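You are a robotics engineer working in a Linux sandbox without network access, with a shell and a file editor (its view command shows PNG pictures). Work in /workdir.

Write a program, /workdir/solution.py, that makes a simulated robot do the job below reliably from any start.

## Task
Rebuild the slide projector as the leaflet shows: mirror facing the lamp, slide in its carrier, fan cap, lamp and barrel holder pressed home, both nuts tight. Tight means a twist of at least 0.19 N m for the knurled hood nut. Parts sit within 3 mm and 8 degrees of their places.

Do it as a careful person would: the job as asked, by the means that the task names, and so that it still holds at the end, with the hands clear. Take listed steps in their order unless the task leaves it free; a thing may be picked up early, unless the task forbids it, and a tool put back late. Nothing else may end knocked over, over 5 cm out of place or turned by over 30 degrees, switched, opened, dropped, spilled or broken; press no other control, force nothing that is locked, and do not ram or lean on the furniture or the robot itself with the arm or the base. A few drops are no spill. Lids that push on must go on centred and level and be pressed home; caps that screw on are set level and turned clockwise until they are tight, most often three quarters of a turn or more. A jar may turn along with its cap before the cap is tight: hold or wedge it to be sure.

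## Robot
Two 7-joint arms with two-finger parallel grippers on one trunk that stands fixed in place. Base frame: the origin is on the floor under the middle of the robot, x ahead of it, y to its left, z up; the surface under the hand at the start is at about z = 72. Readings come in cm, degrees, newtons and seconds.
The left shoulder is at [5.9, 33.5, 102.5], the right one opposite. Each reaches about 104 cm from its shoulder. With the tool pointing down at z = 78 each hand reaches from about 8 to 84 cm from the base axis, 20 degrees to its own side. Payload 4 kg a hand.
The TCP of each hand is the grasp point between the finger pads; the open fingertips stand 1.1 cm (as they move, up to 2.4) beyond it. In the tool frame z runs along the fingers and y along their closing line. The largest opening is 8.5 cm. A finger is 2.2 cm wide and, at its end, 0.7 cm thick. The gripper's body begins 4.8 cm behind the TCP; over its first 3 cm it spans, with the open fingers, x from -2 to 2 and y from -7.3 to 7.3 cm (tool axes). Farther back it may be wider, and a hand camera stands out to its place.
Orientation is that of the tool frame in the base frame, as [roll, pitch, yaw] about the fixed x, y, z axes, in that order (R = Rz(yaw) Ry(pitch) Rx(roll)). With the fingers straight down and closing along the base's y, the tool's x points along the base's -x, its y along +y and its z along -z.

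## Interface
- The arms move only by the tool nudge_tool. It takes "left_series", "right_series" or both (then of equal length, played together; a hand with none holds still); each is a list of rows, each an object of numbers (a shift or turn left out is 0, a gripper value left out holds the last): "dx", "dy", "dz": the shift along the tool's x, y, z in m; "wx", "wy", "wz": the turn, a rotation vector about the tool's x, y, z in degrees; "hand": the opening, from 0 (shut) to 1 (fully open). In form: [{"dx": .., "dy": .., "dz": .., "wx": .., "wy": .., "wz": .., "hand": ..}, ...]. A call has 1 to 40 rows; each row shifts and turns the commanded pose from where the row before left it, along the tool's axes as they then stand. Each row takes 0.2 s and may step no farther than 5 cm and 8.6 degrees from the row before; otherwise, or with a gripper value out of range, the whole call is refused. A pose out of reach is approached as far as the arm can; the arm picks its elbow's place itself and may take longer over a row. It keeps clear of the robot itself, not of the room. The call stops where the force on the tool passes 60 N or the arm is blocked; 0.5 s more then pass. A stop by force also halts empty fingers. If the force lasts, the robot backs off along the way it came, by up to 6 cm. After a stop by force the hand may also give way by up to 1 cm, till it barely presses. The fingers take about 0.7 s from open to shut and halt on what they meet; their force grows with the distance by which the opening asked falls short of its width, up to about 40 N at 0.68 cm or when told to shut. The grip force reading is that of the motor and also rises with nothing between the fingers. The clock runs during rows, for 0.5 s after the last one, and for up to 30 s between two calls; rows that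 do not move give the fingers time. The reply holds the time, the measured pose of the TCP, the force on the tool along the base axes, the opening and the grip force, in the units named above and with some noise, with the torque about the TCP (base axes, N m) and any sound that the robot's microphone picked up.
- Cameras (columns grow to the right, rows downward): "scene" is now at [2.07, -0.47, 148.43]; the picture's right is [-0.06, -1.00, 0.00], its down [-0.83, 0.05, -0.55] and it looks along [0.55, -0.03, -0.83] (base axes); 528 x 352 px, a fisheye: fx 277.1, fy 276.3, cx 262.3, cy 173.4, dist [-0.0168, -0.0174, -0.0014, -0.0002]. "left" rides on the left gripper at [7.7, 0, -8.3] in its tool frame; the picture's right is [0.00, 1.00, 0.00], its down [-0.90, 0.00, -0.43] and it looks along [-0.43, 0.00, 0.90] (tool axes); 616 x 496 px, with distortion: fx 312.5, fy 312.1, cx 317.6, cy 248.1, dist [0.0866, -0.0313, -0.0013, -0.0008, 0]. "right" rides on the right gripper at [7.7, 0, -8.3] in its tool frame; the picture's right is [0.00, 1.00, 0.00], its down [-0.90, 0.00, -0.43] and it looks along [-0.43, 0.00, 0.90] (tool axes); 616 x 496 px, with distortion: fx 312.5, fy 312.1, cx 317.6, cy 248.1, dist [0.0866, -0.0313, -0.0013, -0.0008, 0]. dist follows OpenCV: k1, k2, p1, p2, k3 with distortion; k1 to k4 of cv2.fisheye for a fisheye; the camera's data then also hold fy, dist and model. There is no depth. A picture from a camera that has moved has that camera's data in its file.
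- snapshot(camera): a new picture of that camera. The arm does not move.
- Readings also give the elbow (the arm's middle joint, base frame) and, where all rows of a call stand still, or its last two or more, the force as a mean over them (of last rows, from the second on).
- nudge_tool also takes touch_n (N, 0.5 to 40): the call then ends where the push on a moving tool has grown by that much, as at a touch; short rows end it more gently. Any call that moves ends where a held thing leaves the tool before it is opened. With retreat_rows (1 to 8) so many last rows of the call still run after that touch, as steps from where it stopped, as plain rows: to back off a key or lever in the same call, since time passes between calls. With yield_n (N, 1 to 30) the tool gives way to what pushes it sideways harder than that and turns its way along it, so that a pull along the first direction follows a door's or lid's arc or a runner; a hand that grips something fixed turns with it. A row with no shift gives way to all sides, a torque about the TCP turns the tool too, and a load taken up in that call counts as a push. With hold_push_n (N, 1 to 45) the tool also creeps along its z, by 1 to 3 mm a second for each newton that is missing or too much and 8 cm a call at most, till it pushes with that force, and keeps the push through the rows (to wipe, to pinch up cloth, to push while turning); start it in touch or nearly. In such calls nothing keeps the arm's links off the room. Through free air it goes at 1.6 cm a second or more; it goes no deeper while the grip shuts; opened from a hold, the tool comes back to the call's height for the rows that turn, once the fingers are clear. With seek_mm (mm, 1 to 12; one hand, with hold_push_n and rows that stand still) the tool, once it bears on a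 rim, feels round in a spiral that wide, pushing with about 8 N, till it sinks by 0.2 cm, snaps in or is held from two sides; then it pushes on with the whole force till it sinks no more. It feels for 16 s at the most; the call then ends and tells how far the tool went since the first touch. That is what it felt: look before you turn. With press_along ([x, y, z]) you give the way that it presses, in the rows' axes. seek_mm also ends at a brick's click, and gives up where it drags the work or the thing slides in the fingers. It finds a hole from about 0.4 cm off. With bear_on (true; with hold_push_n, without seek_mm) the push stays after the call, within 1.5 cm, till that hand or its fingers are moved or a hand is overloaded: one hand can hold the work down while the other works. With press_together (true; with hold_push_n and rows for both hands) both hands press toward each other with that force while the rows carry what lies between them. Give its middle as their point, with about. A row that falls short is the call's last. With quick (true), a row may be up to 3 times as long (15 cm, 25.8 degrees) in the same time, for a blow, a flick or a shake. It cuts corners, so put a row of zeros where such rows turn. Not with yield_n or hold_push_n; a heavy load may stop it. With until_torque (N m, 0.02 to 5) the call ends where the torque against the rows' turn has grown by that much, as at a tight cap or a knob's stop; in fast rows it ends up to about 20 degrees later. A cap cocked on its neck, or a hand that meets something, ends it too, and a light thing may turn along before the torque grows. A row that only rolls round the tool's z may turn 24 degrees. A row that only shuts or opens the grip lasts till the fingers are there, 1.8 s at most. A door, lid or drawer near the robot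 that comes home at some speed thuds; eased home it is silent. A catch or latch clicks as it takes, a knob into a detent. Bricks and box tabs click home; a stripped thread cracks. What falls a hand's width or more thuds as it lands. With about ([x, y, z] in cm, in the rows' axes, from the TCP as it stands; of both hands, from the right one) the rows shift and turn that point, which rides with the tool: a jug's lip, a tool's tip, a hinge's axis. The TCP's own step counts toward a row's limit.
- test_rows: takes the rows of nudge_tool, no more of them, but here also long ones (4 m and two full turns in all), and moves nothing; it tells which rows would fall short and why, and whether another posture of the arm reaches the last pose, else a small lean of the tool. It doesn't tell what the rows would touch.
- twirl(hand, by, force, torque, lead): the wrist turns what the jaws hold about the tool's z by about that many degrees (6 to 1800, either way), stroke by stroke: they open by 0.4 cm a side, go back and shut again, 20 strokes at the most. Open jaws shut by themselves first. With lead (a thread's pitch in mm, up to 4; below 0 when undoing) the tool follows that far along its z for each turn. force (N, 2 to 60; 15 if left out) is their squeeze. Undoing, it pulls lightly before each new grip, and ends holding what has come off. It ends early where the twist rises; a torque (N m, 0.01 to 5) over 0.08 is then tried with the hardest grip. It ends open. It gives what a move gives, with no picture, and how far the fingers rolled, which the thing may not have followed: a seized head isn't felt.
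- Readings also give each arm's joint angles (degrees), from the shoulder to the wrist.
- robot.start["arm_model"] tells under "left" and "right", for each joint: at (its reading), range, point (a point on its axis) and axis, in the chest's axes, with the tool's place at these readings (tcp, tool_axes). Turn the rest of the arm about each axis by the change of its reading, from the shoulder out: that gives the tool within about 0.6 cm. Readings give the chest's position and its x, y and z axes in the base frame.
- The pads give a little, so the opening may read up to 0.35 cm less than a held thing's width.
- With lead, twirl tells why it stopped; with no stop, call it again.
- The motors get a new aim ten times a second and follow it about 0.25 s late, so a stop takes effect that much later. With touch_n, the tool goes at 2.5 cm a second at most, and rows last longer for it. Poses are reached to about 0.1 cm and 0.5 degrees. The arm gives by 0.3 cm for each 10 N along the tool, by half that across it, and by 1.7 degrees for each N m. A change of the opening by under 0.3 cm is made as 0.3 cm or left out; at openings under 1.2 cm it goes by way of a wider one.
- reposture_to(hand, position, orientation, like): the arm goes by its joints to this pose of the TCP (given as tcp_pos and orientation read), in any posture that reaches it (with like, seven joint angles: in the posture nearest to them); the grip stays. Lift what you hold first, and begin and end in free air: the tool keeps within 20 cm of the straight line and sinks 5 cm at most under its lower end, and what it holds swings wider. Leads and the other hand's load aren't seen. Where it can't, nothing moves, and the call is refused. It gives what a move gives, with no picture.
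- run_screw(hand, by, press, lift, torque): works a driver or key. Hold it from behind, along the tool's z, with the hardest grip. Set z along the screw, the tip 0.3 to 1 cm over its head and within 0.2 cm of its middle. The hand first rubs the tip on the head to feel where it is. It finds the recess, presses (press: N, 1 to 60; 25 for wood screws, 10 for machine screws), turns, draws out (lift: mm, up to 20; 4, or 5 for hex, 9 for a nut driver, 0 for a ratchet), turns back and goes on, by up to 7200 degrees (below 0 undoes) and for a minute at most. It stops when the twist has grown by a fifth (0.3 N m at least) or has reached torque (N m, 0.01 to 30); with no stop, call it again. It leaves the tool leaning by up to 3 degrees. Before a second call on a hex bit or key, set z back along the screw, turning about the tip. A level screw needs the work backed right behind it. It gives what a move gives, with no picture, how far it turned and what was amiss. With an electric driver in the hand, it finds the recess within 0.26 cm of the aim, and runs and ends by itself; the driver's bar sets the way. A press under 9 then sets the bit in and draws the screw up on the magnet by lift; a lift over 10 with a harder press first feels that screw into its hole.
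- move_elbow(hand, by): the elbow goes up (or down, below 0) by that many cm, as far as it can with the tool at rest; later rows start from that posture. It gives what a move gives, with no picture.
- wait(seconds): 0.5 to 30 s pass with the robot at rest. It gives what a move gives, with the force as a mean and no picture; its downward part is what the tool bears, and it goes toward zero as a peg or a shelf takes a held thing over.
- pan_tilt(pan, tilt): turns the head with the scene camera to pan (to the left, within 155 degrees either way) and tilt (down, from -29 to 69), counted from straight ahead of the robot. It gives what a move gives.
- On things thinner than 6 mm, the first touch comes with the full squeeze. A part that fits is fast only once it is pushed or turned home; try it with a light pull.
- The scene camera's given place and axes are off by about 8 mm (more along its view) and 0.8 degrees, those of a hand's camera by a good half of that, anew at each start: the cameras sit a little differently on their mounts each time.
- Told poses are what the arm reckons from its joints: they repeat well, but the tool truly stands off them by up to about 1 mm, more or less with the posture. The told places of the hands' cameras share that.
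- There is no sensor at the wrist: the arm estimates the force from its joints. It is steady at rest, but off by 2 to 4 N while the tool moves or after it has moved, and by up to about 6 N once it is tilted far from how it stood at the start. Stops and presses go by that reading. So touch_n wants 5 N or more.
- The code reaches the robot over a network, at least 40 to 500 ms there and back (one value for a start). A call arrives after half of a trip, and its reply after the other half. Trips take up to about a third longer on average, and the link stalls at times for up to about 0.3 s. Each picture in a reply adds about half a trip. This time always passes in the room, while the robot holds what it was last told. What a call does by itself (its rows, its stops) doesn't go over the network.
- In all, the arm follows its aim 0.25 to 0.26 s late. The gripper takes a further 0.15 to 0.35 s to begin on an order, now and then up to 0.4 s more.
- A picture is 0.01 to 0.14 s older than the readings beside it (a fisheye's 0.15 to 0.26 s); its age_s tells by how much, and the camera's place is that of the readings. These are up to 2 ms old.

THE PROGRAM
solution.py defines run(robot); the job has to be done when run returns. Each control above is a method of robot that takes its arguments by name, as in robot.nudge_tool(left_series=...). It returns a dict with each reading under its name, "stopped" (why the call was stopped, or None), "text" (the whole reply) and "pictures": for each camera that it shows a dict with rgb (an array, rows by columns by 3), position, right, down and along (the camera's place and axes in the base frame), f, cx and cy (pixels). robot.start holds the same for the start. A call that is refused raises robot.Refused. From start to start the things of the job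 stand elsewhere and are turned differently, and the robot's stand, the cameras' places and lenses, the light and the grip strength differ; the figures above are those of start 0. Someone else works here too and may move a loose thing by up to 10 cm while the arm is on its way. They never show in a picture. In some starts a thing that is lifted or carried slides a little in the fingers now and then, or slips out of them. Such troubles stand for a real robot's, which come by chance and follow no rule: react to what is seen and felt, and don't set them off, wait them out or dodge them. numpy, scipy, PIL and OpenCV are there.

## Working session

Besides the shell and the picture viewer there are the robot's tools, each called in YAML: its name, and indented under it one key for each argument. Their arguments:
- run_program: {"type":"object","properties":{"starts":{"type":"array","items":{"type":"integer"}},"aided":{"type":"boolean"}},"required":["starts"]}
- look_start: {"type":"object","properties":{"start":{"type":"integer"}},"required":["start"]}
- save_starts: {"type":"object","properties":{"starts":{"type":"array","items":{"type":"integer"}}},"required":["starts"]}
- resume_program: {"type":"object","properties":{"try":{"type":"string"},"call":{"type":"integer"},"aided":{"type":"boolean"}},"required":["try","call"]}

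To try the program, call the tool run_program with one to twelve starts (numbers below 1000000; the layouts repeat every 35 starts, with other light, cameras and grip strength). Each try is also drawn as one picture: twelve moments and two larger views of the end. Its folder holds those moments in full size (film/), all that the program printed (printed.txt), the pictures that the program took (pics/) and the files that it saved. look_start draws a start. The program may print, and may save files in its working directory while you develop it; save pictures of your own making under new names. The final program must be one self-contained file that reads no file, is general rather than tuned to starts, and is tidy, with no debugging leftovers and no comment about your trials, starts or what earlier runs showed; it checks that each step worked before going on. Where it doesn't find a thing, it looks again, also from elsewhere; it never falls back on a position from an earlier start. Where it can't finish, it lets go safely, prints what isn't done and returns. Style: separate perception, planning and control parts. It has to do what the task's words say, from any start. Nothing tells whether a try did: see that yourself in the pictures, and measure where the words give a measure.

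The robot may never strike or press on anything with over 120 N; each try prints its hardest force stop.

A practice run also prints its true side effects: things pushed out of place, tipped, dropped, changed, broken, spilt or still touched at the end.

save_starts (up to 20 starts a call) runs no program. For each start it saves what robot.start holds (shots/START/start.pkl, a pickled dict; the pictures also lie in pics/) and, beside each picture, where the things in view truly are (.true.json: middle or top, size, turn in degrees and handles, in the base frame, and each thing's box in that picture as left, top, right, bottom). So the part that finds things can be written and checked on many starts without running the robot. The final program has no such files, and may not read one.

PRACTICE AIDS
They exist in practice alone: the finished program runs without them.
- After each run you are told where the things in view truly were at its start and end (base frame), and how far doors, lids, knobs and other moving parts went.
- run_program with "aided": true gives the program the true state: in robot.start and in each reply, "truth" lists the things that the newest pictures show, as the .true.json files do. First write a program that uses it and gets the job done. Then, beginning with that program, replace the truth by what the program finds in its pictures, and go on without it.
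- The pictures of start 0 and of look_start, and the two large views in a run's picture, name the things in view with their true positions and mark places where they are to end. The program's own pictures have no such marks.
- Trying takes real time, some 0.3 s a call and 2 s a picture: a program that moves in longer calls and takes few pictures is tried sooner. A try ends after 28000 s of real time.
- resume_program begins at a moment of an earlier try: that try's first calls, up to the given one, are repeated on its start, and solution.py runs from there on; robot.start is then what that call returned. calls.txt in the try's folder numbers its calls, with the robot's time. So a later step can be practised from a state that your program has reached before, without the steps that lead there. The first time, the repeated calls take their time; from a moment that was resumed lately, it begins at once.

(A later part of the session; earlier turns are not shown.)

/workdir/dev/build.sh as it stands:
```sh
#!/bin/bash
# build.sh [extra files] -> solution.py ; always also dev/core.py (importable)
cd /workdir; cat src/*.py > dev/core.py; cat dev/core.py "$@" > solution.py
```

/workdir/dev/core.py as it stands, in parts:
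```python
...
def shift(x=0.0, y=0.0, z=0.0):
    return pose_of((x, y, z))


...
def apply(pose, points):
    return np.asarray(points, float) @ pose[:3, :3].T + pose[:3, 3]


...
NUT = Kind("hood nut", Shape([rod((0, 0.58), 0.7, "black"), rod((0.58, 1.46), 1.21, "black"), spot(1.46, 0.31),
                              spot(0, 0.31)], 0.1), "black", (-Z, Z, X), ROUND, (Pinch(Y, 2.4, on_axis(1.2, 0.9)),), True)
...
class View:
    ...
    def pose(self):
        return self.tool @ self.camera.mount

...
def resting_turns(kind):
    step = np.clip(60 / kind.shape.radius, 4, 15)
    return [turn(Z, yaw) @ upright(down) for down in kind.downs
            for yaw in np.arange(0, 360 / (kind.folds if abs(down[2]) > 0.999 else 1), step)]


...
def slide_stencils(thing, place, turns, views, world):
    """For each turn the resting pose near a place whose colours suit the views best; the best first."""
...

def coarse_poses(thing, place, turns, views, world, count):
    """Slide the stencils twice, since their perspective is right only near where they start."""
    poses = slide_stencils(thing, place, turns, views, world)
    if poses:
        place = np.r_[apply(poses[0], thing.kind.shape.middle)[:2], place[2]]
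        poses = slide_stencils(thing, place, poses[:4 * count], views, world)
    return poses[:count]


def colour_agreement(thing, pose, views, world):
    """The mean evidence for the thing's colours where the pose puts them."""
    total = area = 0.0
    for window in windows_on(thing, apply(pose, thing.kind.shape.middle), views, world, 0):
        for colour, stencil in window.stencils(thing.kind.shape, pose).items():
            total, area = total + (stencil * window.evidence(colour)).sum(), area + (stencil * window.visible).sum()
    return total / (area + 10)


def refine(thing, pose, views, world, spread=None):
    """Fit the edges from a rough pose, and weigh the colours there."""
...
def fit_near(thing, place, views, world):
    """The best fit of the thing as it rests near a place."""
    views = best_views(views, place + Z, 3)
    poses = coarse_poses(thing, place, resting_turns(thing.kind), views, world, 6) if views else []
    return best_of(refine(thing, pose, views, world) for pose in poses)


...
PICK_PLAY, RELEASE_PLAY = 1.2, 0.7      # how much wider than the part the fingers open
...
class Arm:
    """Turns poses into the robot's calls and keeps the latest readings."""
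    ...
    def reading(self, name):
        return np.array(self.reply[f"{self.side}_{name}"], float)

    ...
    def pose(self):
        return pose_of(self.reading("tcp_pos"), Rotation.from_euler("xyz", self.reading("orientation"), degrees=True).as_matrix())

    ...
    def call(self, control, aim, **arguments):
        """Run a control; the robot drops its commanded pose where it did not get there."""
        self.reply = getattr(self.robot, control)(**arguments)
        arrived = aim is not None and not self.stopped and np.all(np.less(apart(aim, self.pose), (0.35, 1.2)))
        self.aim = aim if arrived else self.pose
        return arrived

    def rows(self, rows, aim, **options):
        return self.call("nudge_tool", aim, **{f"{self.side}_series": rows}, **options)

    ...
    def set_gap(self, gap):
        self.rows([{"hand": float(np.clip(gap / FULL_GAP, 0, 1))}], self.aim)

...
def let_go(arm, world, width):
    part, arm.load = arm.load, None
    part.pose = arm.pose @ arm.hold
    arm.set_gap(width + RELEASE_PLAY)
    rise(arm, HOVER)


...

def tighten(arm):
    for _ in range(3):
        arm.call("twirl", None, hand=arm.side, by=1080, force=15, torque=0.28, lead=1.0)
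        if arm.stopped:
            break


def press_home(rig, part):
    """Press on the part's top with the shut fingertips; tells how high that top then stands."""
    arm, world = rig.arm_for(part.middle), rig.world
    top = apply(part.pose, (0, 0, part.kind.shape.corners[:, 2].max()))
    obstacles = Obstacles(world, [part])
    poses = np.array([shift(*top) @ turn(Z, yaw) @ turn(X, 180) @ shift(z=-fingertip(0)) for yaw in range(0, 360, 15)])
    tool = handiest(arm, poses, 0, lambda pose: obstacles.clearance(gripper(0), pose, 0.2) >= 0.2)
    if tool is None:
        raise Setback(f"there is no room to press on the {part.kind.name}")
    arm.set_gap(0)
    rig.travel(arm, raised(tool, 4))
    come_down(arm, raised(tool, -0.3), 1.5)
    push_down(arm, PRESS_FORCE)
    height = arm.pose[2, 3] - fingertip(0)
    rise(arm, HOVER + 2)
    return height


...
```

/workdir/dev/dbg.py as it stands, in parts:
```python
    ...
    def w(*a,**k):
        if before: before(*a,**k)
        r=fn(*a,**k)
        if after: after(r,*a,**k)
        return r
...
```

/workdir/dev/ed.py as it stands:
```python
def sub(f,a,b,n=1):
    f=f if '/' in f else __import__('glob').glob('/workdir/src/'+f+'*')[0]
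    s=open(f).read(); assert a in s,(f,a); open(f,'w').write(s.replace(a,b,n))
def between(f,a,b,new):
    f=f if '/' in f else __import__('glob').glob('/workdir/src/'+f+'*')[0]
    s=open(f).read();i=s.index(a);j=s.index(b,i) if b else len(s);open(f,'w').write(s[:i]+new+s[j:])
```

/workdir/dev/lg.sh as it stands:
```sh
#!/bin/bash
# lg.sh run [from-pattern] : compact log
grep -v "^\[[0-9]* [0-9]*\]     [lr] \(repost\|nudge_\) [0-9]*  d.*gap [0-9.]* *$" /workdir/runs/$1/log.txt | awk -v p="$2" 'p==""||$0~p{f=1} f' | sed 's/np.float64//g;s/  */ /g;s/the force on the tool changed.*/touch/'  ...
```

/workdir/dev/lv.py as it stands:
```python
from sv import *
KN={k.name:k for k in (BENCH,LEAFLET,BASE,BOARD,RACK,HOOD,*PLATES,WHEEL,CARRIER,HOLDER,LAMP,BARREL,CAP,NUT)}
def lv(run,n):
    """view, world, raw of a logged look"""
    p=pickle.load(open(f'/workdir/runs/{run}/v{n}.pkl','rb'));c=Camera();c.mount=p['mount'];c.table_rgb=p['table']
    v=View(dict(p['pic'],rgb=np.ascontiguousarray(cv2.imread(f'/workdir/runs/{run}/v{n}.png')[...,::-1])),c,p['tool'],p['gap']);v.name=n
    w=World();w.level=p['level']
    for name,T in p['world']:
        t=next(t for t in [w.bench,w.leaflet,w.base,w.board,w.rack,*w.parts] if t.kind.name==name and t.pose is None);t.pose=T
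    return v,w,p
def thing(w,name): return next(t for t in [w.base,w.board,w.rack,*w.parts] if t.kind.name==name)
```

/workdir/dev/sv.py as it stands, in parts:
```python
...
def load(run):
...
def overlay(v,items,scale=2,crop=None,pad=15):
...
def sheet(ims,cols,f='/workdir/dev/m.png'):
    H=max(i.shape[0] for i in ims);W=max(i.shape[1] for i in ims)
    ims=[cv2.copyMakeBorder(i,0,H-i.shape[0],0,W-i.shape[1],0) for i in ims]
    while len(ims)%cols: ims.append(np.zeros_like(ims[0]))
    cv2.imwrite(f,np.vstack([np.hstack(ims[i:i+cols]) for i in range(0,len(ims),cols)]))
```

resume_program:
  try: "015_start0"
  call: 332
  aided: true

```text
start 0: the program ran to its end; ended at 1090 s after 191 calls; force stops 0; side effects: none; picture: runs/016_start0/film.png
truly, at the start (base frame, cm): lamp mirror middle [43.8, 28.8, 75.7], turned -107.0 degrees; brass-framed lens middle [41.1, 19.9, 75.7], turned -107.0 degrees; green heat filter middle [44.7, 31.7, 75.7], turned -107.0 degrees; steel-framed lens middle [42.0, 22.8, 75.7], turned -107.0 degrees; fan wheel middle [36.1, -10.6, 73.2], turned -65.0 degrees; slide carrier middle [68.8, -4.4, 74.3], turned -172.0 degrees; colour slide middle [42.9, 25.8, 75.7], turned -107.0 degrees; lens barrel middle [67.8, -11.8, 74.2], turned -144.0 degrees; lamp hood middle [75.1, 28.9, 76.9], turned 149.0 degrees; fan cap middle [45.2, -20.4, 72.6], turned -110.0 degrees; projector lamp middle [43.0, -25.0, 73.2], turned 151.0 degrees; barrel holder middle [56.6, -40.2, 73.3], turned -90.0 degrees; knurled hood nut middle [65.5, -30.9, 73.7], turned 98.0 degrees; knurled hood nut middle [59.4, -25.4, 73.7], turned -86.0 degrees; projector base middle [54.3, -3.3, 77.9], turned -90.0 degrees; lens rack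 middle [42.9, 25.8, 73.3], turned -107.0 degrees
truly, at the end (base frame, cm): slide carrier middle [68.8, -4.4, 74.3], turned -172.0 degrees; colour slide middle [42.9, 25.8, 75.7], turned -107.0 degrees; lens barrel middle [67.8, -11.8, 74.2], turned -144.0 degrees; lamp hood middle [54.5, 1.0, 79.9], turned -90.0 degrees; barrel holder middle [56.6, -40.2, 73.3], turned -90.0 degrees; knurled hood nut middle [57.9, 7.8, 83.6], turned 14.0 degrees; glass globe middle [51.2, -61.0, 78.8], turned -90.0 degrees; lock bolt middle [49.0, 52.4, 74.8], turned -90.0 degrees; globe gasket middle [51.2, -51.2, 74.2], turned -90.0 degrees; lock lever middle [49.0, 42.3, 74.1], turned -90.0 degrees; lock parts board middle [54.5, 47.5, 72.9], turned -90.0 degrees; wire guard middle [61.0, -56.0, 79.7], turned -90.0 degrees; lock plate middle [52.8, 70.0, 76.1], turned -90.0 degrees; lens rack middle [42.9, 25.8, 73.3], turned -107.0 degrees; light base middle [56.8, -76.0, 75.9], turned -90.0 degrees; red cross-head screwdriver middle [67.8, 50.0, 73.5], turned -90.0 degrees
hood nut: the hood nut is not to be found
hood nut: the hood nut is not to be found
hood nut: the hood nut is not to be found
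hood nut: the hood nut is no longer where it was
Not done: hood nut
```

```bash
cd /workdir; dev/lg.sh 016_start0 "" 420 | grep -v "nudge_.*touch_n.*gap [0-9.]* *$" | head -64
```

```text
[332 0] == hood real 69
[340 605] refine [337, 340] sup 0.67 seen 2781 col 0.77 m 0.72 [ 0.02 0.07 -0.01 0.22 0.22 -0.01]
[340 605] near sup 0.67 seen 2796 col 0.77 m 0.72 [ 75.03 28.92 72.15 0.46 0.09 148.87]
[340 605] located hood [ 75.06 28.92 72.15 0. 0. 148.87] off goal 34.71 121.1 true-fit [ 0.04 -0.02 -0.15]
[340 605] plan True ('left', (0.9), (5.6), 'lean 0 cam +0.0 hd -121', 'lean 0 cam +0.0 hd -0')
[340 605] - pick
[343 617] refine [343] sup 0.77 seen 1628 col 0.81 m 0.82 [ 0.01 -0.06 -0.06 -0.42 -0.25 -0. ]
[350 627] hand v350 sup 0.68 seen 1924 col 0.80 m 0.73 [-0.02 0. 0.04 -0.03 0.36 0.14] true-fit [-0.07 -0.05 -0.02]
[350 627] - insert
[354 638] hand v354 sup 0.62 seen 1909 col 0.78 m 0.66 [-0.01 -0.01 0.03 0.03 -0.17 -0.07] true-fit [0.02 0.01 0.01]
[354 638] base sup 0.72 seen 762 col 0.00 m 0.33 [ 0. -0. 0.01 -0. 0. 0.08]
[357 641] hand v357 sup 0.62 seen 1914 col 0.76 m 0.66 [-0. 0. -0. -0.08 -0.01 -0.02] true-fit [-0.02 -0. -0.04]
[357 641] base sup 0.71 seen 1469 col 0.00 m 0.34 [-0.01 -0.03 -0.02 -0.01 0. 0. ]
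[359 650] l nudge_ 34 {'touch_n': 7} d [ 0.03 -0.08 -8.13] miss [ 0.09 -0.03 0.38 -0.01 0.04 0.01] F [-2.9 1.4 0.7] gap 5.61 touch
[359 650] part in base frame [-4.25 0.08 3.1 -0.04 -0.01 0.01]
[359 650] - let_go
[361 653] == hood real 98
[368 666] refine [365, 368] sup 0.72 seen 2558 col 0.64 m 0.78 [-0.05 -0.03 0.05 -0.02 -0.23 -0.11]
[368 666] located hood [ 54.52 1. 75.13 0. -0. -90.06] off goal 0.15 0.1 [ 0.01 -0.05 0.13] true-fit [-0.02 0.01 -0.13]
[368 666] == hood nut real 103
[375 680] refine [372, 375] sup 0.76 seen 484 col 0.42 m 0.62 [ 0.01 -0.02 -0.02 -0.35 -1.85 1.16]
[375 680] near sup 0.76 seen 488 col 0.42 m 0.63 [ 65.56 -30.87 73.01 1.84 -3.25 0.49]
[375 680] located hood nut [ 65.52 -30.9 73.01 0. -0. 0.49] off goal 40.63 0.1 true-fit [-0.02 -0. -0.04]
[375 680] plan True ('right', (2.5), (2.4), 'lean 0 cam +0.0 hd 105', 'lean 0 cam -0.0 hd 45')
[375 680] - pick
[378 683] refine [378] sup 0.74 seen 241 col 0.49 m 0.59 [-0.03 -0.04 -0.01 0.26 -0.12 -0.01]
[385 692] hand v385 sup 0.64 seen 275 col 0.14 m 0.34 [-0.01 -0.01 0.01 -0.04 1.76 0.09] true-fit [0. 0.06 0.08]
[385 692] - insert
[388 698] hand v388 sup 0.65 seen 269 col -0.22 m 0.15 [ 0.04 0. -0.06 0.01 -0.87 -0.45] true-fit [ 0.02 -0.03 0.02]
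[388 698] base sup 0.87 seen 487 col 0.00 m 0.39 [-0.03 -0.13 -0.02 -0. 0. -0.05]
[391 701] hand v391 sup 0.70 seen 272 col -0.41 m 0.05 [ 0.02 -0.01 0.01 -0.03 1.55 -0.17] true-fit [0.04 0.06 0. ]
[391 701] base sup 0.90 seen 936 col 0.00 m 0.42 [-0. -0.01 0.01 0. 0. -0.01]
[393 704] r nudge_ 8 {'touch_n': 7} d [ 0.01 0.17 -0.9 ] miss [-0.03 0.11 0.98 0.35 -0.19 0.34] F [0.1 1.9 0.1] gap 2.38 touch
[394 766] r twirl 0 {'by': 1080, 'force': 15, 'torque': 0.28, 'lead': 1.0} d [ 0.07 0.08 -0.25] miss None F [ 0.8 -0.3 -1.1] gap 3.53 fingers rolled=890.0 strokes=6
[394 766] TEXT ['fingers rolled: 890.0', 'strokes: 6']
[395 838] r twirl 0 {'by': 1080, 'force': 15, 'torque': 0.28, 'lead': 1.0} d [-0.06 -0.08 -0.05] miss None F [1.1 0.2 0.1] gap 3.53 fingers rolled=900.0 strokes=6
[395 838] TEXT ['fingers rolled: 900.0', 'strokes: 6']
[396 887] r twirl 0 {'by': 1080, 'force': 15, 'torque': 0.28, 'lead': 1.0} d [ 0.03 0.03 -0.07] miss None F [ 1. -2.1 0.1] gap 3.53 the twist at the wrist rose to the torque asked for fingers rolled=373.0 strokes=5
[396 887] TEXT ['fingers rolled: 373.0', 'strokes: 5', 'stopped: the twist at the wrist rose to the torque asked for']
[396 887] part in base frame [-11.14 3.41 11.16 0.4 -0.29 -60.93]
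[396 887] - let_go
[398 890] == hood nut real 247
[405 905] refine [402, 405] sup 0.77 seen 466 col 0.10 m 0.41 [ 0.08 -0. -0.22 -1.52 -2.01 -0.62]
[405 905] located hood nut [ 57.95 7.8 82.9 0. -0. -151.58] off goal 0.19 0.1 [0.07 0.16 0.09] true-fit [-0.05 -0. -0.03]
[405 905] == hood nut real 254
[413 920] refine [410, 413] sup 0.40 seen 473 col 0.45 m 0.34 [ 0.05 -0.01 -0.03 -4.4 0.33 -0.99]
[413 920] near sup 0.42 seen 498 col 0.47 m 0.36 [ 59.47 -24.35 74.03 65.04 64.03 -74.68]
[413 920] near sup 0.46 seen 430 col 0.46 m 0.39 [ 59.45 -24.37 73.95 61.63 61.45 -75.06]
[413 920] near sup 0.16 seen 91 col 0.43 m 0.09 [ 60.82 -2.6 73.23 68.53 69.39 -69.16]
[413 920] search hood nut sup 0.46 seen 430 col 0.46 m 0.39 [ 59.45 -24.37 73.95 61.63 61.45 -75.06]
[419 928] refine [416, 419] sup 0.43 seen 472 col 0.45 m 0.37 [-0.06 -0.01 -0.03 -0.68 0.1 1.97]
[419 928] near sup 0.41 seen 457 col 0.48 m 0.35 [ 59.64 -24.39 73.9 69.82 55.58 -84.86]
[419 928] near sup 0.40 seen 449 col 0.48 m 0.35 [ 59.65 -24.39 73.9 69.71 55.69 -85.7 ]
[419 928] near sup 0.16 seen 142 col 0.52 m 0.12 [ 60.73 -5.6 73.12 -70.78 70.39 68.78]
[419 928] search hood nut sup 0.40 seen 449 col 0.48 m 0.35 [ 59.65 -24.39 73.9 69.71 55.69 -85.7 ]
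[425 937] refine [422, 425] sup 0.42 seen 468 col 0.45 m 0.35 [ 0.01 -0.04 -0.01 -2.99 0.56 1.64]
[425 937] near sup 0.44 seen 482 col 0.47 m 0.38 [ 58.39 -25.38 73.81 2.34 75.74 0.58]
[425 937] near sup 0.46 seen 453 col 0.46 m 0.39 [ 58.48 -26.11 73.81 -28.33 82.3 33.95]
[425 937] near sup 0.15 seen 151 col 0.50 m 0.11 [ 61.41 -5.49 73.12 -91.29 52.38 90.64]
[425 937] near sup 0.18 seen 85 col 0.46 m 0.10 [ 60.37 -3.15 72.79 58.96 76.4 -57.97]
[425 937] search hood nut sup 0.46 seen 453 col 0.46 m 0.39 [ 58.48 -26.11 73.81 -28.33 82.3 33.95]
[431 945] refine [428, 431] sup 0.46 seen 472 col 0.44 m 0.39 [ 0.11 0.08 -0.14 9.46 -9.13 -0.89]
[431 945] near sup 0.39 seen 504 col 0.45 m 0.33 [ 59.65 -24.37 74.1 72.85 59.87 -79.5 ]
[431 945] near sup 0.38 seen 506 col 0.47 m 0.33 [ 59.71 -24.38 74.07 83.14 61.28 -80.51]
```

```bash
cd /workdir; cat > dev/e4.py <<'E'

def run(robot):
    st=__import__('pickle').load(open('/workdir/runs/016_start0/state398.pkl','rb'))
    for k,v in st['start'].items(): robot.start.setdefault(k,v)
    a=Arm(robot,'right');np.set_printoptions(precision=3,suppress=True)
    def show(l): print(l,'yaw %.1f'%a.reading('orientation')[2],'T',a.reading('ft_torque'),'F',a.reading('contact_force'),a.gap,a.reading('grip_force'),a.stopped,a.reply.get('heard'))
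    a.rows([{}]*3,a.aim);show('open')
    a.set_gap(0);a.rows([{}]*3,a.aim);show('shut')
    for k in range(26):
        a.rows([{'wz':1.0 if k<6 else 3.0},{},{},{}],None);show(k)
    a.set_gap(3.5);a.rows([{}]*3,a.aim);show('open')
E
dev/build.sh dev/e4.py
```

```text
(no output)
```

resume_program:
  try: "016_start0"
  call: 396

```text
start 0: the program ran to its end; ended at 929 s after 31 calls; force stops 0; side effects: none; picture: runs/017_start0/film.png
truly, at the start (base frame, cm): lamp mirror middle [43.8, 28.8, 75.7], turned -107.0 degrees; brass-framed lens middle [41.1, 19.9, 75.7], turned -107.0 degrees; green heat filter middle [44.7, 31.7, 75.7], turned -107.0 degrees; steel-framed lens middle [42.0, 22.8, 75.7], turned -107.0 degrees; fan wheel middle [36.1, -10.6, 73.2], turned -65.0 degrees; slide carrier middle [68.8, -4.4, 74.3], turned -172.0 degrees; colour slide middle [42.9, 25.8, 75.7], turned -107.0 degrees; lens barrel middle [67.8, -11.8, 74.2], turned -144.0 degrees; lamp hood middle [75.1, 28.9, 76.9], turned 149.0 degrees; fan cap middle [45.2, -20.4, 72.6], turned -110.0 degrees; projector lamp middle [43.0, -25.0, 73.2], turned 151.0 degrees; barrel holder middle [56.6, -40.2, 73.3], turned -90.0 degrees; knurled hood nut middle [65.5, -30.9, 73.7], turned 98.0 degrees; knurled hood nut middle [59.4, -25.4, 73.7], turned -86.0 degrees; projector base middle [54.3, -3.3, 77.9], turned -90.0 degrees; lens rack middle [42.9, 25.8, 73.3], turned -107.0 degrees
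truly, at the end (base frame, cm): slide carrier middle [68.8, -4.4, 74.3], turned -172.0 degrees; colour slide middle [42.9, 25.8, 75.7], turned -107.0 degrees; lens barrel middle [67.8, -11.8, 74.2], turned -144.0 degrees; lamp hood middle [54.5, 1.0, 79.9], turned -90.0 degrees; knurled hood nut middle [57.9, 7.8, 83.6], turned -16.0 degrees; projector base middle [54.3, -3.3, 77.9], turned -90.0 degrees; lens rack middle [42.9, 25.8, 73.3], turned -107.0 degrees; lock bolt middle [49.0, 52.4, 74.8], turned -90.0 degrees; lock lever middle [49.0, 42.3, 74.1], turned -90.0 degrees; projector leaflet middle [88.4, -6.0, 85.3], turned -90.0 degrees; lock parts board middle [54.5, 47.5, 72.9], turned -90.0 degrees; lock plate middle [52.8, 70.0, 76.1], turned -90.0 degrees; projector parts board middle [61.0, -29.2, 73.4], turned -90.0 degrees; red cross-head screwdriver middle [67.8, 50.0, 73.5], turned -90.0 degrees
open yaw 18.8 T [ 0.38 -0.1  -0.09] F [-0.7 -2.  -0.6] 3.53 0.0 None None
shut yaw 18.8 T [ 0.47  0.06 -0.19] F [-0.6 -2.1  0.1] 2.31 39.7 None None
0 yaw 18.0 T [ 0.39 -0.01 -0.02] F [-1.  -1.9  0.4] 2.31 40.0 None None
1 yaw 17.3 T [ 0.56  0.04 -0.01] F [-1.1 -2.7  0.8] 2.31 39.7 None None
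2 yaw 16.2 T [ 0.17 -0.16  0.26] F [-0.2 -1.  -0.9] 2.31 39.6 None None
3 yaw 15.2 T [0.42 0.12 0.08] F [-0.8 -2.3  0.2] 2.31 39.5 None None
4 yaw 14.1 T [ 0.56 -0.11  0.22] F [-0.8 -2.4 -0.5] 2.31 39.5 None None
5 yaw 13.4 T [ 0.43 -0.17  0.29] F [-0.5 -1.7 -1.3] 2.31 40.1 None None
6 yaw 10.2 T [ 0.45 -0.24  0.33] F [-0.5 -1.7 -0.5] 2.31 39.8 None None
7 yaw 7.4 T [ 0.53 -0.13  0.19] F [-1.4 -2.3 -0.5] 2.31 39.5 None None
8 yaw 4.6 T [0.54 0.03 0.33] F [ 0.6 -1.4 -0.6] 2.38 40.1 None None
9 yaw 1.3 T [0.63 0.2  0.23] F [ 1.  -2.2  0.3] 2.38 39.9 None None
10 yaw -1.6 T [0.56 0.22 0.2 ] F [-0.1 -2.7  0.3] 2.38 40.1 None None
11 yaw -4.9 T [0.54 0.01 0.14] F [ 0.6 -1.3 -1.1] 2.41 40.3 None None
12 yaw -7.8 T [ 0.49 -0.24  0.23] F [-1.  -1.  -1.3] 2.41 39.6 None None
13 yaw -10.6 T [-0.05 -0.03  0.09] F [-0.5 -0.8 -0.5] 2.41 39.8 None None
14 yaw -14.0 T [ 0.22 -0.05  0.17] F [-0.3 -1.   0.2] 2.41 39.9 None None
15 yaw -16.9 T [ 0.11 -0.08 -0.03] F [ 1.5 -0.2  1.4] 2.41 39.4 None None
16 yaw -20.0 T [ 0.64 -0.04  0.11] F [ 0.3 -1.9  0.6] 2.41 40.0 None None
17 yaw -23.0 T [ 0.7  -0.09  0.15] F [-0.2 -2.   0.9] 2.38 40.3 None None
18 yaw -25.8 T [ 0.82 -0.12  0.17] F [-1.2 -3.6  1.4] 2.38 40.3 None None
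19 yaw -28.8 T [ 0.91 -0.11  0.24] F [-0.7 -4.  -1.2] 2.31 39.5 None None
20 yaw -31.6 T [ 0.36 -0.01  0.3 ] F [ 0.9 -2.  -0.9] 2.38 40.3 None None
21 yaw -34.4 T [0.25 0.07 0.35] F [-1.1 -1.5 -0.1] 2.41 39.6 None None
22 yaw -37.7 T [ 0.59 -0.11  0.28] F [ 0.2 -2.2 -1. ] 2.41 39.4 None None
23 yaw -40.5 T [ 0.34 -0.02  0.2 ] F [-2.5 -2.1  0.5] 2.41 39.6 None None
24 yaw -43.6 T [ 0.42 -0.33  0.14] F [-1.8 -1.6 -0.8] 2.44 40.0 None None
25 yaw -46.7 T [ 0.55 -0.4   0.07] F [-2.2 -1.8  0.1] 2.44 39.9 None None
open yaw -47.3 T [ 0.4  -0.07 -0.08] F [-0.5 -1.2 -1.4] 3.46 0.1 None None
```

```bash
cd /workdir; cat > dev/e4.py <<'E'

def run(robot):
    st=__import__('pickle').load(open('/workdir/runs/016_start0/state398.pkl','rb'))
    for k,v in st['start'].items(): robot.start.setdefault(k,v)
    a=Arm(robot,'right');np.set_printoptions(precision=2,suppress=True,linewidth=200)
    def show(l):
        T=[]
        for _ in range(8): a.rows([{}],a.aim);T.append(a.reading('ft_torque')[2])
        tr=robot.snapshot(camera='right')['truth'];n=[(t['yaw'],t['foot_top_z'][0]) for t in tr if 'nut' in t['name'] and t['centre'][2]>80]
        print(l,'yaw %.1f'%a.reading('orientation')[2],'Tz %.2f sd %.2f'%(np.mean(T),np.std(T)),a.gap,n,a.reply.get('heard'))
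    show('open')
    a.set_gap(0);show('shut')
    for k in range(14):
        a.rows([{'wz':2.0}]*(2 if k<8 else 6),None);show(k)
    a.set_gap(3.5);show('open')
    a.set_gap(0);show('shut')
    for k in range(10):
        a.rows([{'wz':-2.0}]*(2 if k<4 else 8),None);show(k)
    a.set_gap(3.5);show('open')
E
dev/build.sh dev/e4.py
```

```text
(no output)
```

resume_program:
  try: "016_start0"
  call: 396
  aided: true

```text
start 0: the program ran to its end; ended at 1123 s after 289 calls; force stops 0; side effects: none; picture: runs/018_start0/film.png
truly, at the start (base frame, cm): lamp mirror middle [43.8, 28.8, 75.7], turned -107.0 degrees; brass-framed lens middle [41.1, 19.9, 75.7], turned -107.0 degrees; green heat filter middle [44.7, 31.7, 75.7], turned -107.0 degrees; steel-framed lens middle [42.0, 22.8, 75.7], turned -107.0 degrees; fan wheel middle [36.1, -10.6, 73.2], turned -65.0 degrees; slide carrier middle [68.8, -4.4, 74.3], turned -172.0 degrees; colour slide middle [42.9, 25.8, 75.7], turned -107.0 degrees; lens barrel middle [67.8, -11.8, 74.2], turned -144.0 degrees; lamp hood middle [75.1, 28.9, 76.9], turned 149.0 degrees; fan cap middle [45.2, -20.4, 72.6], turned -110.0 degrees; projector lamp middle [43.0, -25.0, 73.2], turned 151.0 degrees; barrel holder middle [56.6, -40.2, 73.3], turned -90.0 degrees; knurled hood nut middle [65.5, -30.9, 73.7], turned 98.0 degrees; knurled hood nut middle [59.4, -25.4, 73.7], turned -86.0 degrees; projector base middle [54.3, -3.3, 77.9], turned -90.0 degrees; lens rack middle [42.9, 25.8, 73.3], turned -107.0 degrees
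truly, at the end (base frame, cm): slide carrier middle [68.8, -4.4, 74.3], turned -172.0 degrees; colour slide middle [42.9, 25.8, 75.7], turned -107.0 degrees; lens barrel middle [67.8, -11.8, 74.2], turned -144.0 degrees; lamp hood middle [54.5, 1.0, 79.9], turned -90.0 degrees; knurled hood nut middle [57.9, 7.8, 83.7], turned 70.0 degrees; projector base middle [54.3, -3.3, 77.9], turned -90.0 degrees; lens rack middle [42.9, 25.8, 73.3], turned -107.0 degrees; lock bolt middle [49.0, 52.4, 74.8], turned -90.0 degrees; lock lever middle [49.0, 42.3, 74.1], turned -90.0 degrees; projector leaflet middle [88.4, -6.0, 85.3], turned -90.0 degrees; lock parts board middle [54.5, 47.5, 72.9], turned -90.0 degrees; lock plate middle [52.8, 70.0, 76.1], turned -90.0 degrees; projector parts board middle [61.0, -29.2, 73.4], turned -90.0 degrees; red cross-head screwdriver middle [67.8, 50.0, 73.5], turned -90.0 degrees
open yaw 18.8 Tz -0.08 sd 0.00 3.53 [(4.0, 82.9)] None
shut yaw 18.8 Tz -0.08 sd 0.08 2.31 [(4.0, 82.9)] None
0 yaw 14.9 Tz -0.04 sd 0.06 2.31 [(1.0, 82.9)] None
1 yaw 11.0 Tz 0.05 sd 0.07 2.31 [(-3.0, 82.9)] None
2 yaw 6.9 Tz 0.07 sd 0.09 2.31 [(-6.0, 82.9)] None
3 yaw 3.0 Tz 0.02 sd 0.09 2.38 [(-8.0, 82.9)] None
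4 yaw -0.9 Tz 0.03 sd 0.07 2.38 [(-11.0, 82.9)] None
5 yaw -4.9 Tz 0.10 sd 0.09 2.41 [(-13.0, 82.9)] None
6 yaw -9.2 Tz 0.12 sd 0.08 2.41 [(-13.0, 82.9)] None
7 yaw -13.1 Tz 0.14 sd 0.08 2.41 [(-13.0, 82.9)] None
8 yaw -25.3 Tz 0.03 sd 0.08 2.38 [(-13.0, 82.9)] None
9 yaw -37.0 Tz 0.27 sd 0.05 2.41 [(-14.0, 82.9)] None
10 yaw -49.2 Tz 0.06 sd 0.06 2.41 [(-15.0, 82.9)] None
11 yaw -61.1 Tz 0.17 sd 0.04 2.38 [(-15.0, 82.9)] None
12 yaw -72.9 Tz 0.13 sd 0.06 2.41 [(-16.0, 82.9)] None
13 yaw -85.3 Tz -0.13 sd 0.06 2.41 [(-17.0, 82.9)] None
open yaw -85.4 Tz -0.19 sd 0.00 3.53 [(-17.0, 82.9)] None
shut yaw -85.6 Tz -0.25 sd 0.05 2.38 [(-16.0, 82.9)] None
0 yaw -81.2 Tz -0.22 sd 0.06 2.41 [(-15.0, 82.9)] None
1 yaw -77.4 Tz -0.21 sd 0.06 2.41 [(-15.0, 82.9)] None
2 yaw -73.4 Tz -0.09 sd 0.06 2.41 [(-14.0, 82.9)] None
3 yaw -69.3 Tz 0.02 sd 0.07 2.41 [(-14.0, 82.9)] None
4 yaw -53.4 Tz -0.02 sd 0.07 2.38 [(-10.0, 82.9)] None
5 yaw -37.4 Tz 0.00 sd 0.04 2.38 [(5.0, 82.9)] None
6 yaw -21.3 Tz 0.03 sd 0.02 2.38 [(22.0, 82.9)] None
7 yaw -5.1 Tz 0.03 sd 0.02 2.38 [(38.0, 82.9)] None
8 yaw 10.7 Tz 0.03 sd 0.01 2.31 [(54.0, 82.9)] None
9 yaw 26.6 Tz -0.05 sd 0.01 2.31 [(70.0, 82.9)] None
open yaw 26.6 Tz -0.11 sd 0.00 3.53 [(70.0, 82.9)] None
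```

```bash
cd /workdir; cat > dev/e4.py <<'E'

def run(robot):
    st=__import__('pickle').load(open('/workdir/runs/016_start0/state398.pkl','rb'))
    for k,v in st['start'].items(): robot.start.setdefault(k,v)
    a=Arm(robot,'right');np.set_printoptions(precision=2,suppress=True,linewidth=200)
    def show(l):
        tr=robot.snapshot(camera='right')['truth'];n=[t['yaw'] for t in tr if 'nut' in t['name'] and t['centre'][2]>80]
        print(l,'yaw %.1f'%a.reading('orientation')[2],'Tz %.2f'%a.reading('ft_torque')[2],a.gap,n,a.reply.get('heard'),(a.stopped or '')[-150:-90],a.reply.get('fingers rolled'))
    a.set_gap(0);a.rows([{'wz':-4.0}]*20,None);show('undone')
    for tq in (.1,.15,.2,.25,.3,.35,.4,.5,.6,.8,1.0):
        a.set_gap(3.3);a.set_gap(0);y=a.reading('orientation')[2]
        a.rows([{'wz':1.5}]*40,None,until_torque=tq);show('until %.2f from %.1f'%(tq,y))
    a.set_gap(3.3);a.rows([{'wz':-20.0}]*8,None)
    a.set_gap(0);a.rows([{'wz':-4.0}]*30,None);show('undone')
    for tq in (.12,.2,.28,.35,.45,.6,1.0):
        a.call('twirl',None,hand='right',by=150,force=15,torque=tq,lead=1.0);show('twirl %.2f %s'%(tq,a.stopped))
E
dev/build.sh dev/e4.py
```

```text
(no output)
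```

resume_program:
  try: "016_start0"
  call: 396
  aided: true

```text
start 0: the program ran to its end; ended at 1085 s after 66 calls; force stops 0; side effects: none; picture: runs/019_start0/film.png
truly, at the start (base frame, cm): lamp mirror middle [43.8, 28.8, 75.7], turned -107.0 degrees; brass-framed lens middle [41.1, 19.9, 75.7], turned -107.0 degrees; green heat filter middle [44.7, 31.7, 75.7], turned -107.0 degrees; steel-framed lens middle [42.0, 22.8, 75.7], turned -107.0 degrees; fan wheel middle [36.1, -10.6, 73.2], turned -65.0 degrees; slide carrier middle [68.8, -4.4, 74.3], turned -172.0 degrees; colour slide middle [42.9, 25.8, 75.7], turned -107.0 degrees; lens barrel middle [67.8, -11.8, 74.2], turned -144.0 degrees; lamp hood middle [75.1, 28.9, 76.9], turned 149.0 degrees; fan cap middle [45.2, -20.4, 72.6], turned -110.0 degrees; projector lamp middle [43.0, -25.0, 73.2], turned 151.0 degrees; barrel holder middle [56.6, -40.2, 73.3], turned -90.0 degrees; knurled hood nut middle [65.5, -30.9, 73.7], turned 98.0 degrees; knurled hood nut middle [59.4, -25.4, 73.7], turned -86.0 degrees; projector base middle [54.3, -3.3, 77.9], turned -90.0 degrees; lens rack middle [42.9, 25.8, 73.3], turned -107.0 degrees
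truly, at the end (base frame, cm): slide carrier middle [68.8, -4.4, 74.3], turned -172.0 degrees; colour slide middle [42.9, 25.8, 75.7], turned -107.0 degrees; lens barrel middle [67.8, -11.8, 74.2], turned -144.0 degrees; lamp hood middle [54.5, 1.0, 79.9], turned -90.0 degrees; knurled hood nut middle [57.9, 7.8, 83.6], turned -19.0 degrees; projector base middle [54.3, -3.3, 77.9], turned -90.0 degrees; lens rack middle [42.9, 25.8, 73.3], turned -107.0 degrees; lock bolt middle [49.0, 52.4, 74.8], turned -90.0 degrees; lock lever middle [49.0, 42.3, 74.1], turned -90.0 degrees; projector leaflet middle [88.4, -6.0, 85.3], turned -90.0 degrees; lock parts board middle [54.5, 47.5, 72.9], turned -90.0 degrees; lock plate middle [52.8, 70.0, 76.1], turned -90.0 degrees; projector parts board middle [61.0, -29.2, 73.4], turned -90.0 degrees; red cross-head screwdriver middle [67.8, 50.0, 73.5], turned -90.0 degrees
undone yaw 98.8 Tz 0.02 2.31 [84.0] None  None
until 0.10 from 98.8 yaw 39.1 Tz 0.06 2.31 [24.0] None  None
until 0.15 from 38.6 yaw 36.1 Tz 0.05 2.31 [21.0] None stopped in row 3 (ri None
until 0.20 from 36.1 yaw 22.1 Tz -0.20 2.31 [8.0] None stopped in row 10 (ri None
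until 0.25 from 22.2 yaw 21.1 Tz 0.00 2.31 [7.0] None stopped in row 3 (ri None
until 0.30 from 21.7 yaw 18.6 Tz 0.14 2.31 [4.0] None stopped in row 3 (ri None
until 0.35 from 18.7 yaw 10.5 Tz 0.09 2.31 [-2.0] None stopped in row 7 (ri None
until 0.40 from 10.6 yaw 9.6 Tz -0.24 2.31 [-4.0] None stopped in row 3 (ri None
until 0.50 from 9.7 yaw 0.0 Tz -0.20 2.38 [-11.0] None stopped in row 9 (ri None
until 0.60 from 0.2 yaw -2.7 Tz -0.14 2.38 [-13.0] None stopped in row 3 (ri None
until 0.80 from -2.6 yaw -61.7 Tz 0.37 2.38 [-16.0] None  None
until 1.00 from -62.5 yaw -122.0 Tz 0.12 2.38 [-19.0] None  None
undone yaw 157.4 Tz -0.03 2.38 [80.0] None  None
twirl 0.12 the twist at the wrist rose to the torque asked for yaw 138.5 Tz -0.07 3.6 [21.0] None  41.0
twirl 0.20 the twist at the wrist rose to the torque asked for yaw 130.5 Tz 0.09 3.6 [11.0] None  2.0
twirl 0.28 the twist at the wrist rose to the torque asked for yaw 112.6 Tz -0.12 3.63 [6.0] None  11.0
twirl 0.35 the twist at the wrist rose to the torque asked for yaw 104.2 Tz -0.04 3.53 [-1.0] None  1.0
twirl 0.45 the twist at the wrist rose to the torque asked for yaw 94.6 Tz 0.06 3.53 [-10.0] None  1.0
twirl 0.60 None yaw -16.0 Tz 0.12 3.56 [-17.0] None  150.0
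twirl 1.00 None yaw -45.5 Tz 0.25 3.56 [-19.0] None  150.0
```

```bash
cd /workdir
cd dev; cat > t.py <<'E'
from lv import *
V=[lv('016_start0',n) for n in (410,413)];w=V[0][1];V=[x[0] for x in V]
n=[t for t in w.parts if t.kind is NUT and t.pose[2,3]<80][0]
T=shift(59.4,-25.4,73.0)
f=refine(n,T,V,w);print(f.support,f.colours,f.pose[:3,3])
for P in slide_stencils(n,np.array([59.4,-25.2,73.0]),resting_turns(NUT),V,w)[:50]: print(P[2,2].round(1),end=' ')
sheet([overlay(v,[(NUT.shape,T)],crop=400,pad=40) for v in V for T in (f.pose,n.pose)],4)
E
python3 t.py
```

```text
0.8205680040797496 0.36737353 [ 59.39715944 -25.35752474  72.99647835]
0.0 0.0 0.0 0.0 0.0 0.0 0.0 0.0 0.0 0.0 0.0 0.0 0.0 0.0 0.0 0.0 0.0 0.0 0.0 0.0 1.0 0.0 0.0 0.0 -1.0 0.0 
```

View /workdir/dev/m.png

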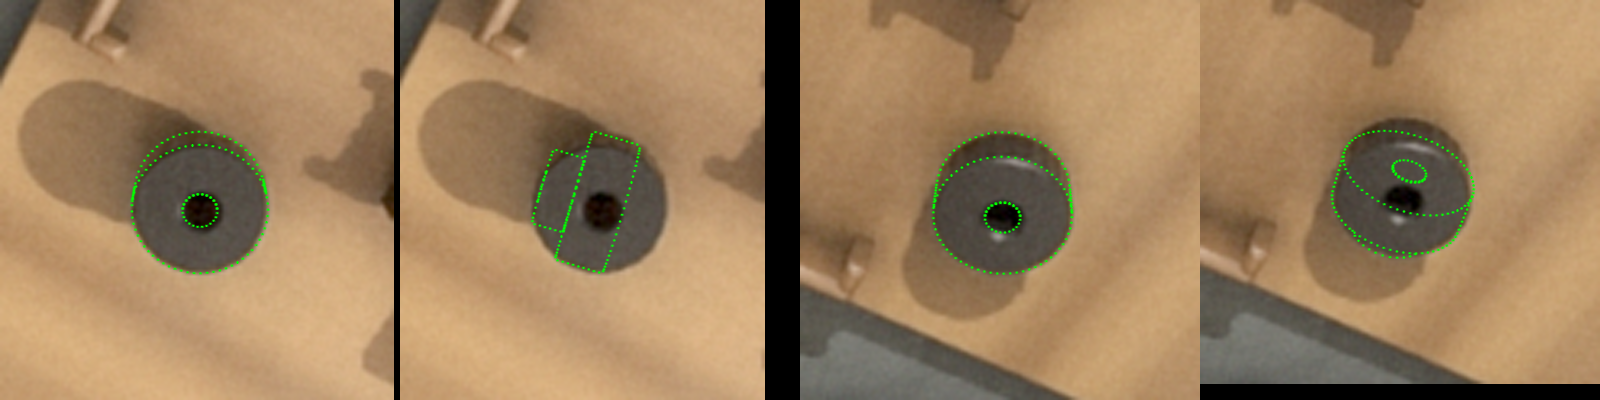

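```bash
cd /workdir; PYTHONPATH=dev python3 - <<'E'
from ed import *
between('40','def coarse_poses','def colour_agreement','''def shortlist(poses, count):
    """The first few poses, and the first for each side that may be down."""
    sides = [tuple(pose[2, :3].round(1) + 0.0) for pose in poses]
    return [pose for k, pose in enumerate(poses) if k < count or sides[k] not in sides[:k]]


def coarse_poses(thing, place, turns, views, world, count):
    """Slide the stencils twice, since their perspective is right only near where they start."""
    poses = slide_stencils(thing, place, turns, views, world)
    if poses:
        place = np.r_[apply(poses[0], thing.kind.shape.middle)[:2], place[2]]
        poses = slide_stencils(thing, place, shortlist(poses, 4 * count), views, world)
    return shortlist(poses, count)


''')
sub('40','views, world, 6) if views','views, world, 5) if views')
between('80','def tighten','def press_home','''def tighten(arm):
    """Run the nut down till it is tight, and then a little farther for safety."""
    for _ in range(4):
        arm.call("twirl", None, hand=arm.side, by=1080, force=15, torque=0.28, lead=1.0)
        if arm.stopped:
            break
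    arm.call("twirl", None, hand=arm.side, by=60, force=15, torque=0.45, lead=1.0)


''')
sub('80','arm.set_gap(width + RELEASE_PLAY)','arm.set_gap(max(width + RELEASE_PLAY, arm.gap))')
E
dev/build.sh dev/dbg.py; echo "016_start0 405" > dev/resume.txt
```

```text
(no output)
```

resume_program:
  try: "016_start0"
  call: 405
  aided: true

```text
start 0: the program ran to its end; ended at 1505 s after 231 calls; force stops 0; side effects: none; picture: runs/020_start0/film.png
truly, at the start (base frame, cm): lamp mirror middle [43.8, 28.8, 75.7], turned -107.0 degrees; brass-framed lens middle [41.1, 19.9, 75.7], turned -107.0 degrees; green heat filter middle [44.7, 31.7, 75.7], turned -107.0 degrees; steel-framed lens middle [42.0, 22.8, 75.7], turned -107.0 degrees; fan wheel middle [36.1, -10.6, 73.2], turned -65.0 degrees; slide carrier middle [68.8, -4.4, 74.3], turned -172.0 degrees; colour slide middle [42.9, 25.8, 75.7], turned -107.0 degrees; lens barrel middle [67.8, -11.8, 74.2], turned -144.0 degrees; lamp hood middle [75.1, 28.9, 76.9], turned 149.0 degrees; fan cap middle [45.2, -20.4, 72.6], turned -110.0 degrees; projector lamp middle [43.0, -25.0, 73.2], turned 151.0 degrees; barrel holder middle [56.6, -40.2, 73.3], turned -90.0 degrees; knurled hood nut middle [65.5, -30.9, 73.7], turned 98.0 degrees; knurled hood nut middle [59.4, -25.4, 73.7], turned -86.0 degrees; projector base middle [54.3, -3.3, 77.9], turned -90.0 degrees; lens rack middle [42.9, 25.8, 73.3], turned -107.0 degrees
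truly, at the end (base frame, cm): slide carrier middle [54.6, -10.1, 77.3], turned -90.0 degrees; colour slide middle [54.5, -10.1, 78.5], turned -90.0 degrees; lens barrel middle [54.6, -15.0, 78.5], turned -90.0 degrees; lamp hood middle [54.5, 0.9, 79.9], turned -90.0 degrees; barrel holder middle [54.6, -14.5, 78.6], turned -90.0 degrees; knurled hood nut middle [51.1, 7.7, 83.6], turned 70.0 degrees; glass globe middle [51.2, -61.0, 78.8], turned -90.0 degrees; lock bolt middle [49.0, 52.4, 74.8], turned -90.0 degrees; globe gasket middle [51.2, -51.2, 74.2], turned -90.0 degrees; lock lever middle [49.0, 42.3, 74.1], turned -90.0 degrees; lock parts board middle [54.5, 47.5, 72.9], turned -90.0 degrees; wire guard middle [61.0, -56.0, 79.7], turned -90.0 degrees; lock plate middle [52.8, 70.0, 76.1], turned -90.0 degrees; lens rack middle [42.9, 25.8, 73.3], turned -107.0 degrees; light base middle [56.8, -76.0, 75.9], turned -90.0 degrees; red cross-head screwdriver middle [67.8, 50.0, 73.5], turned -90.0 degrees
```

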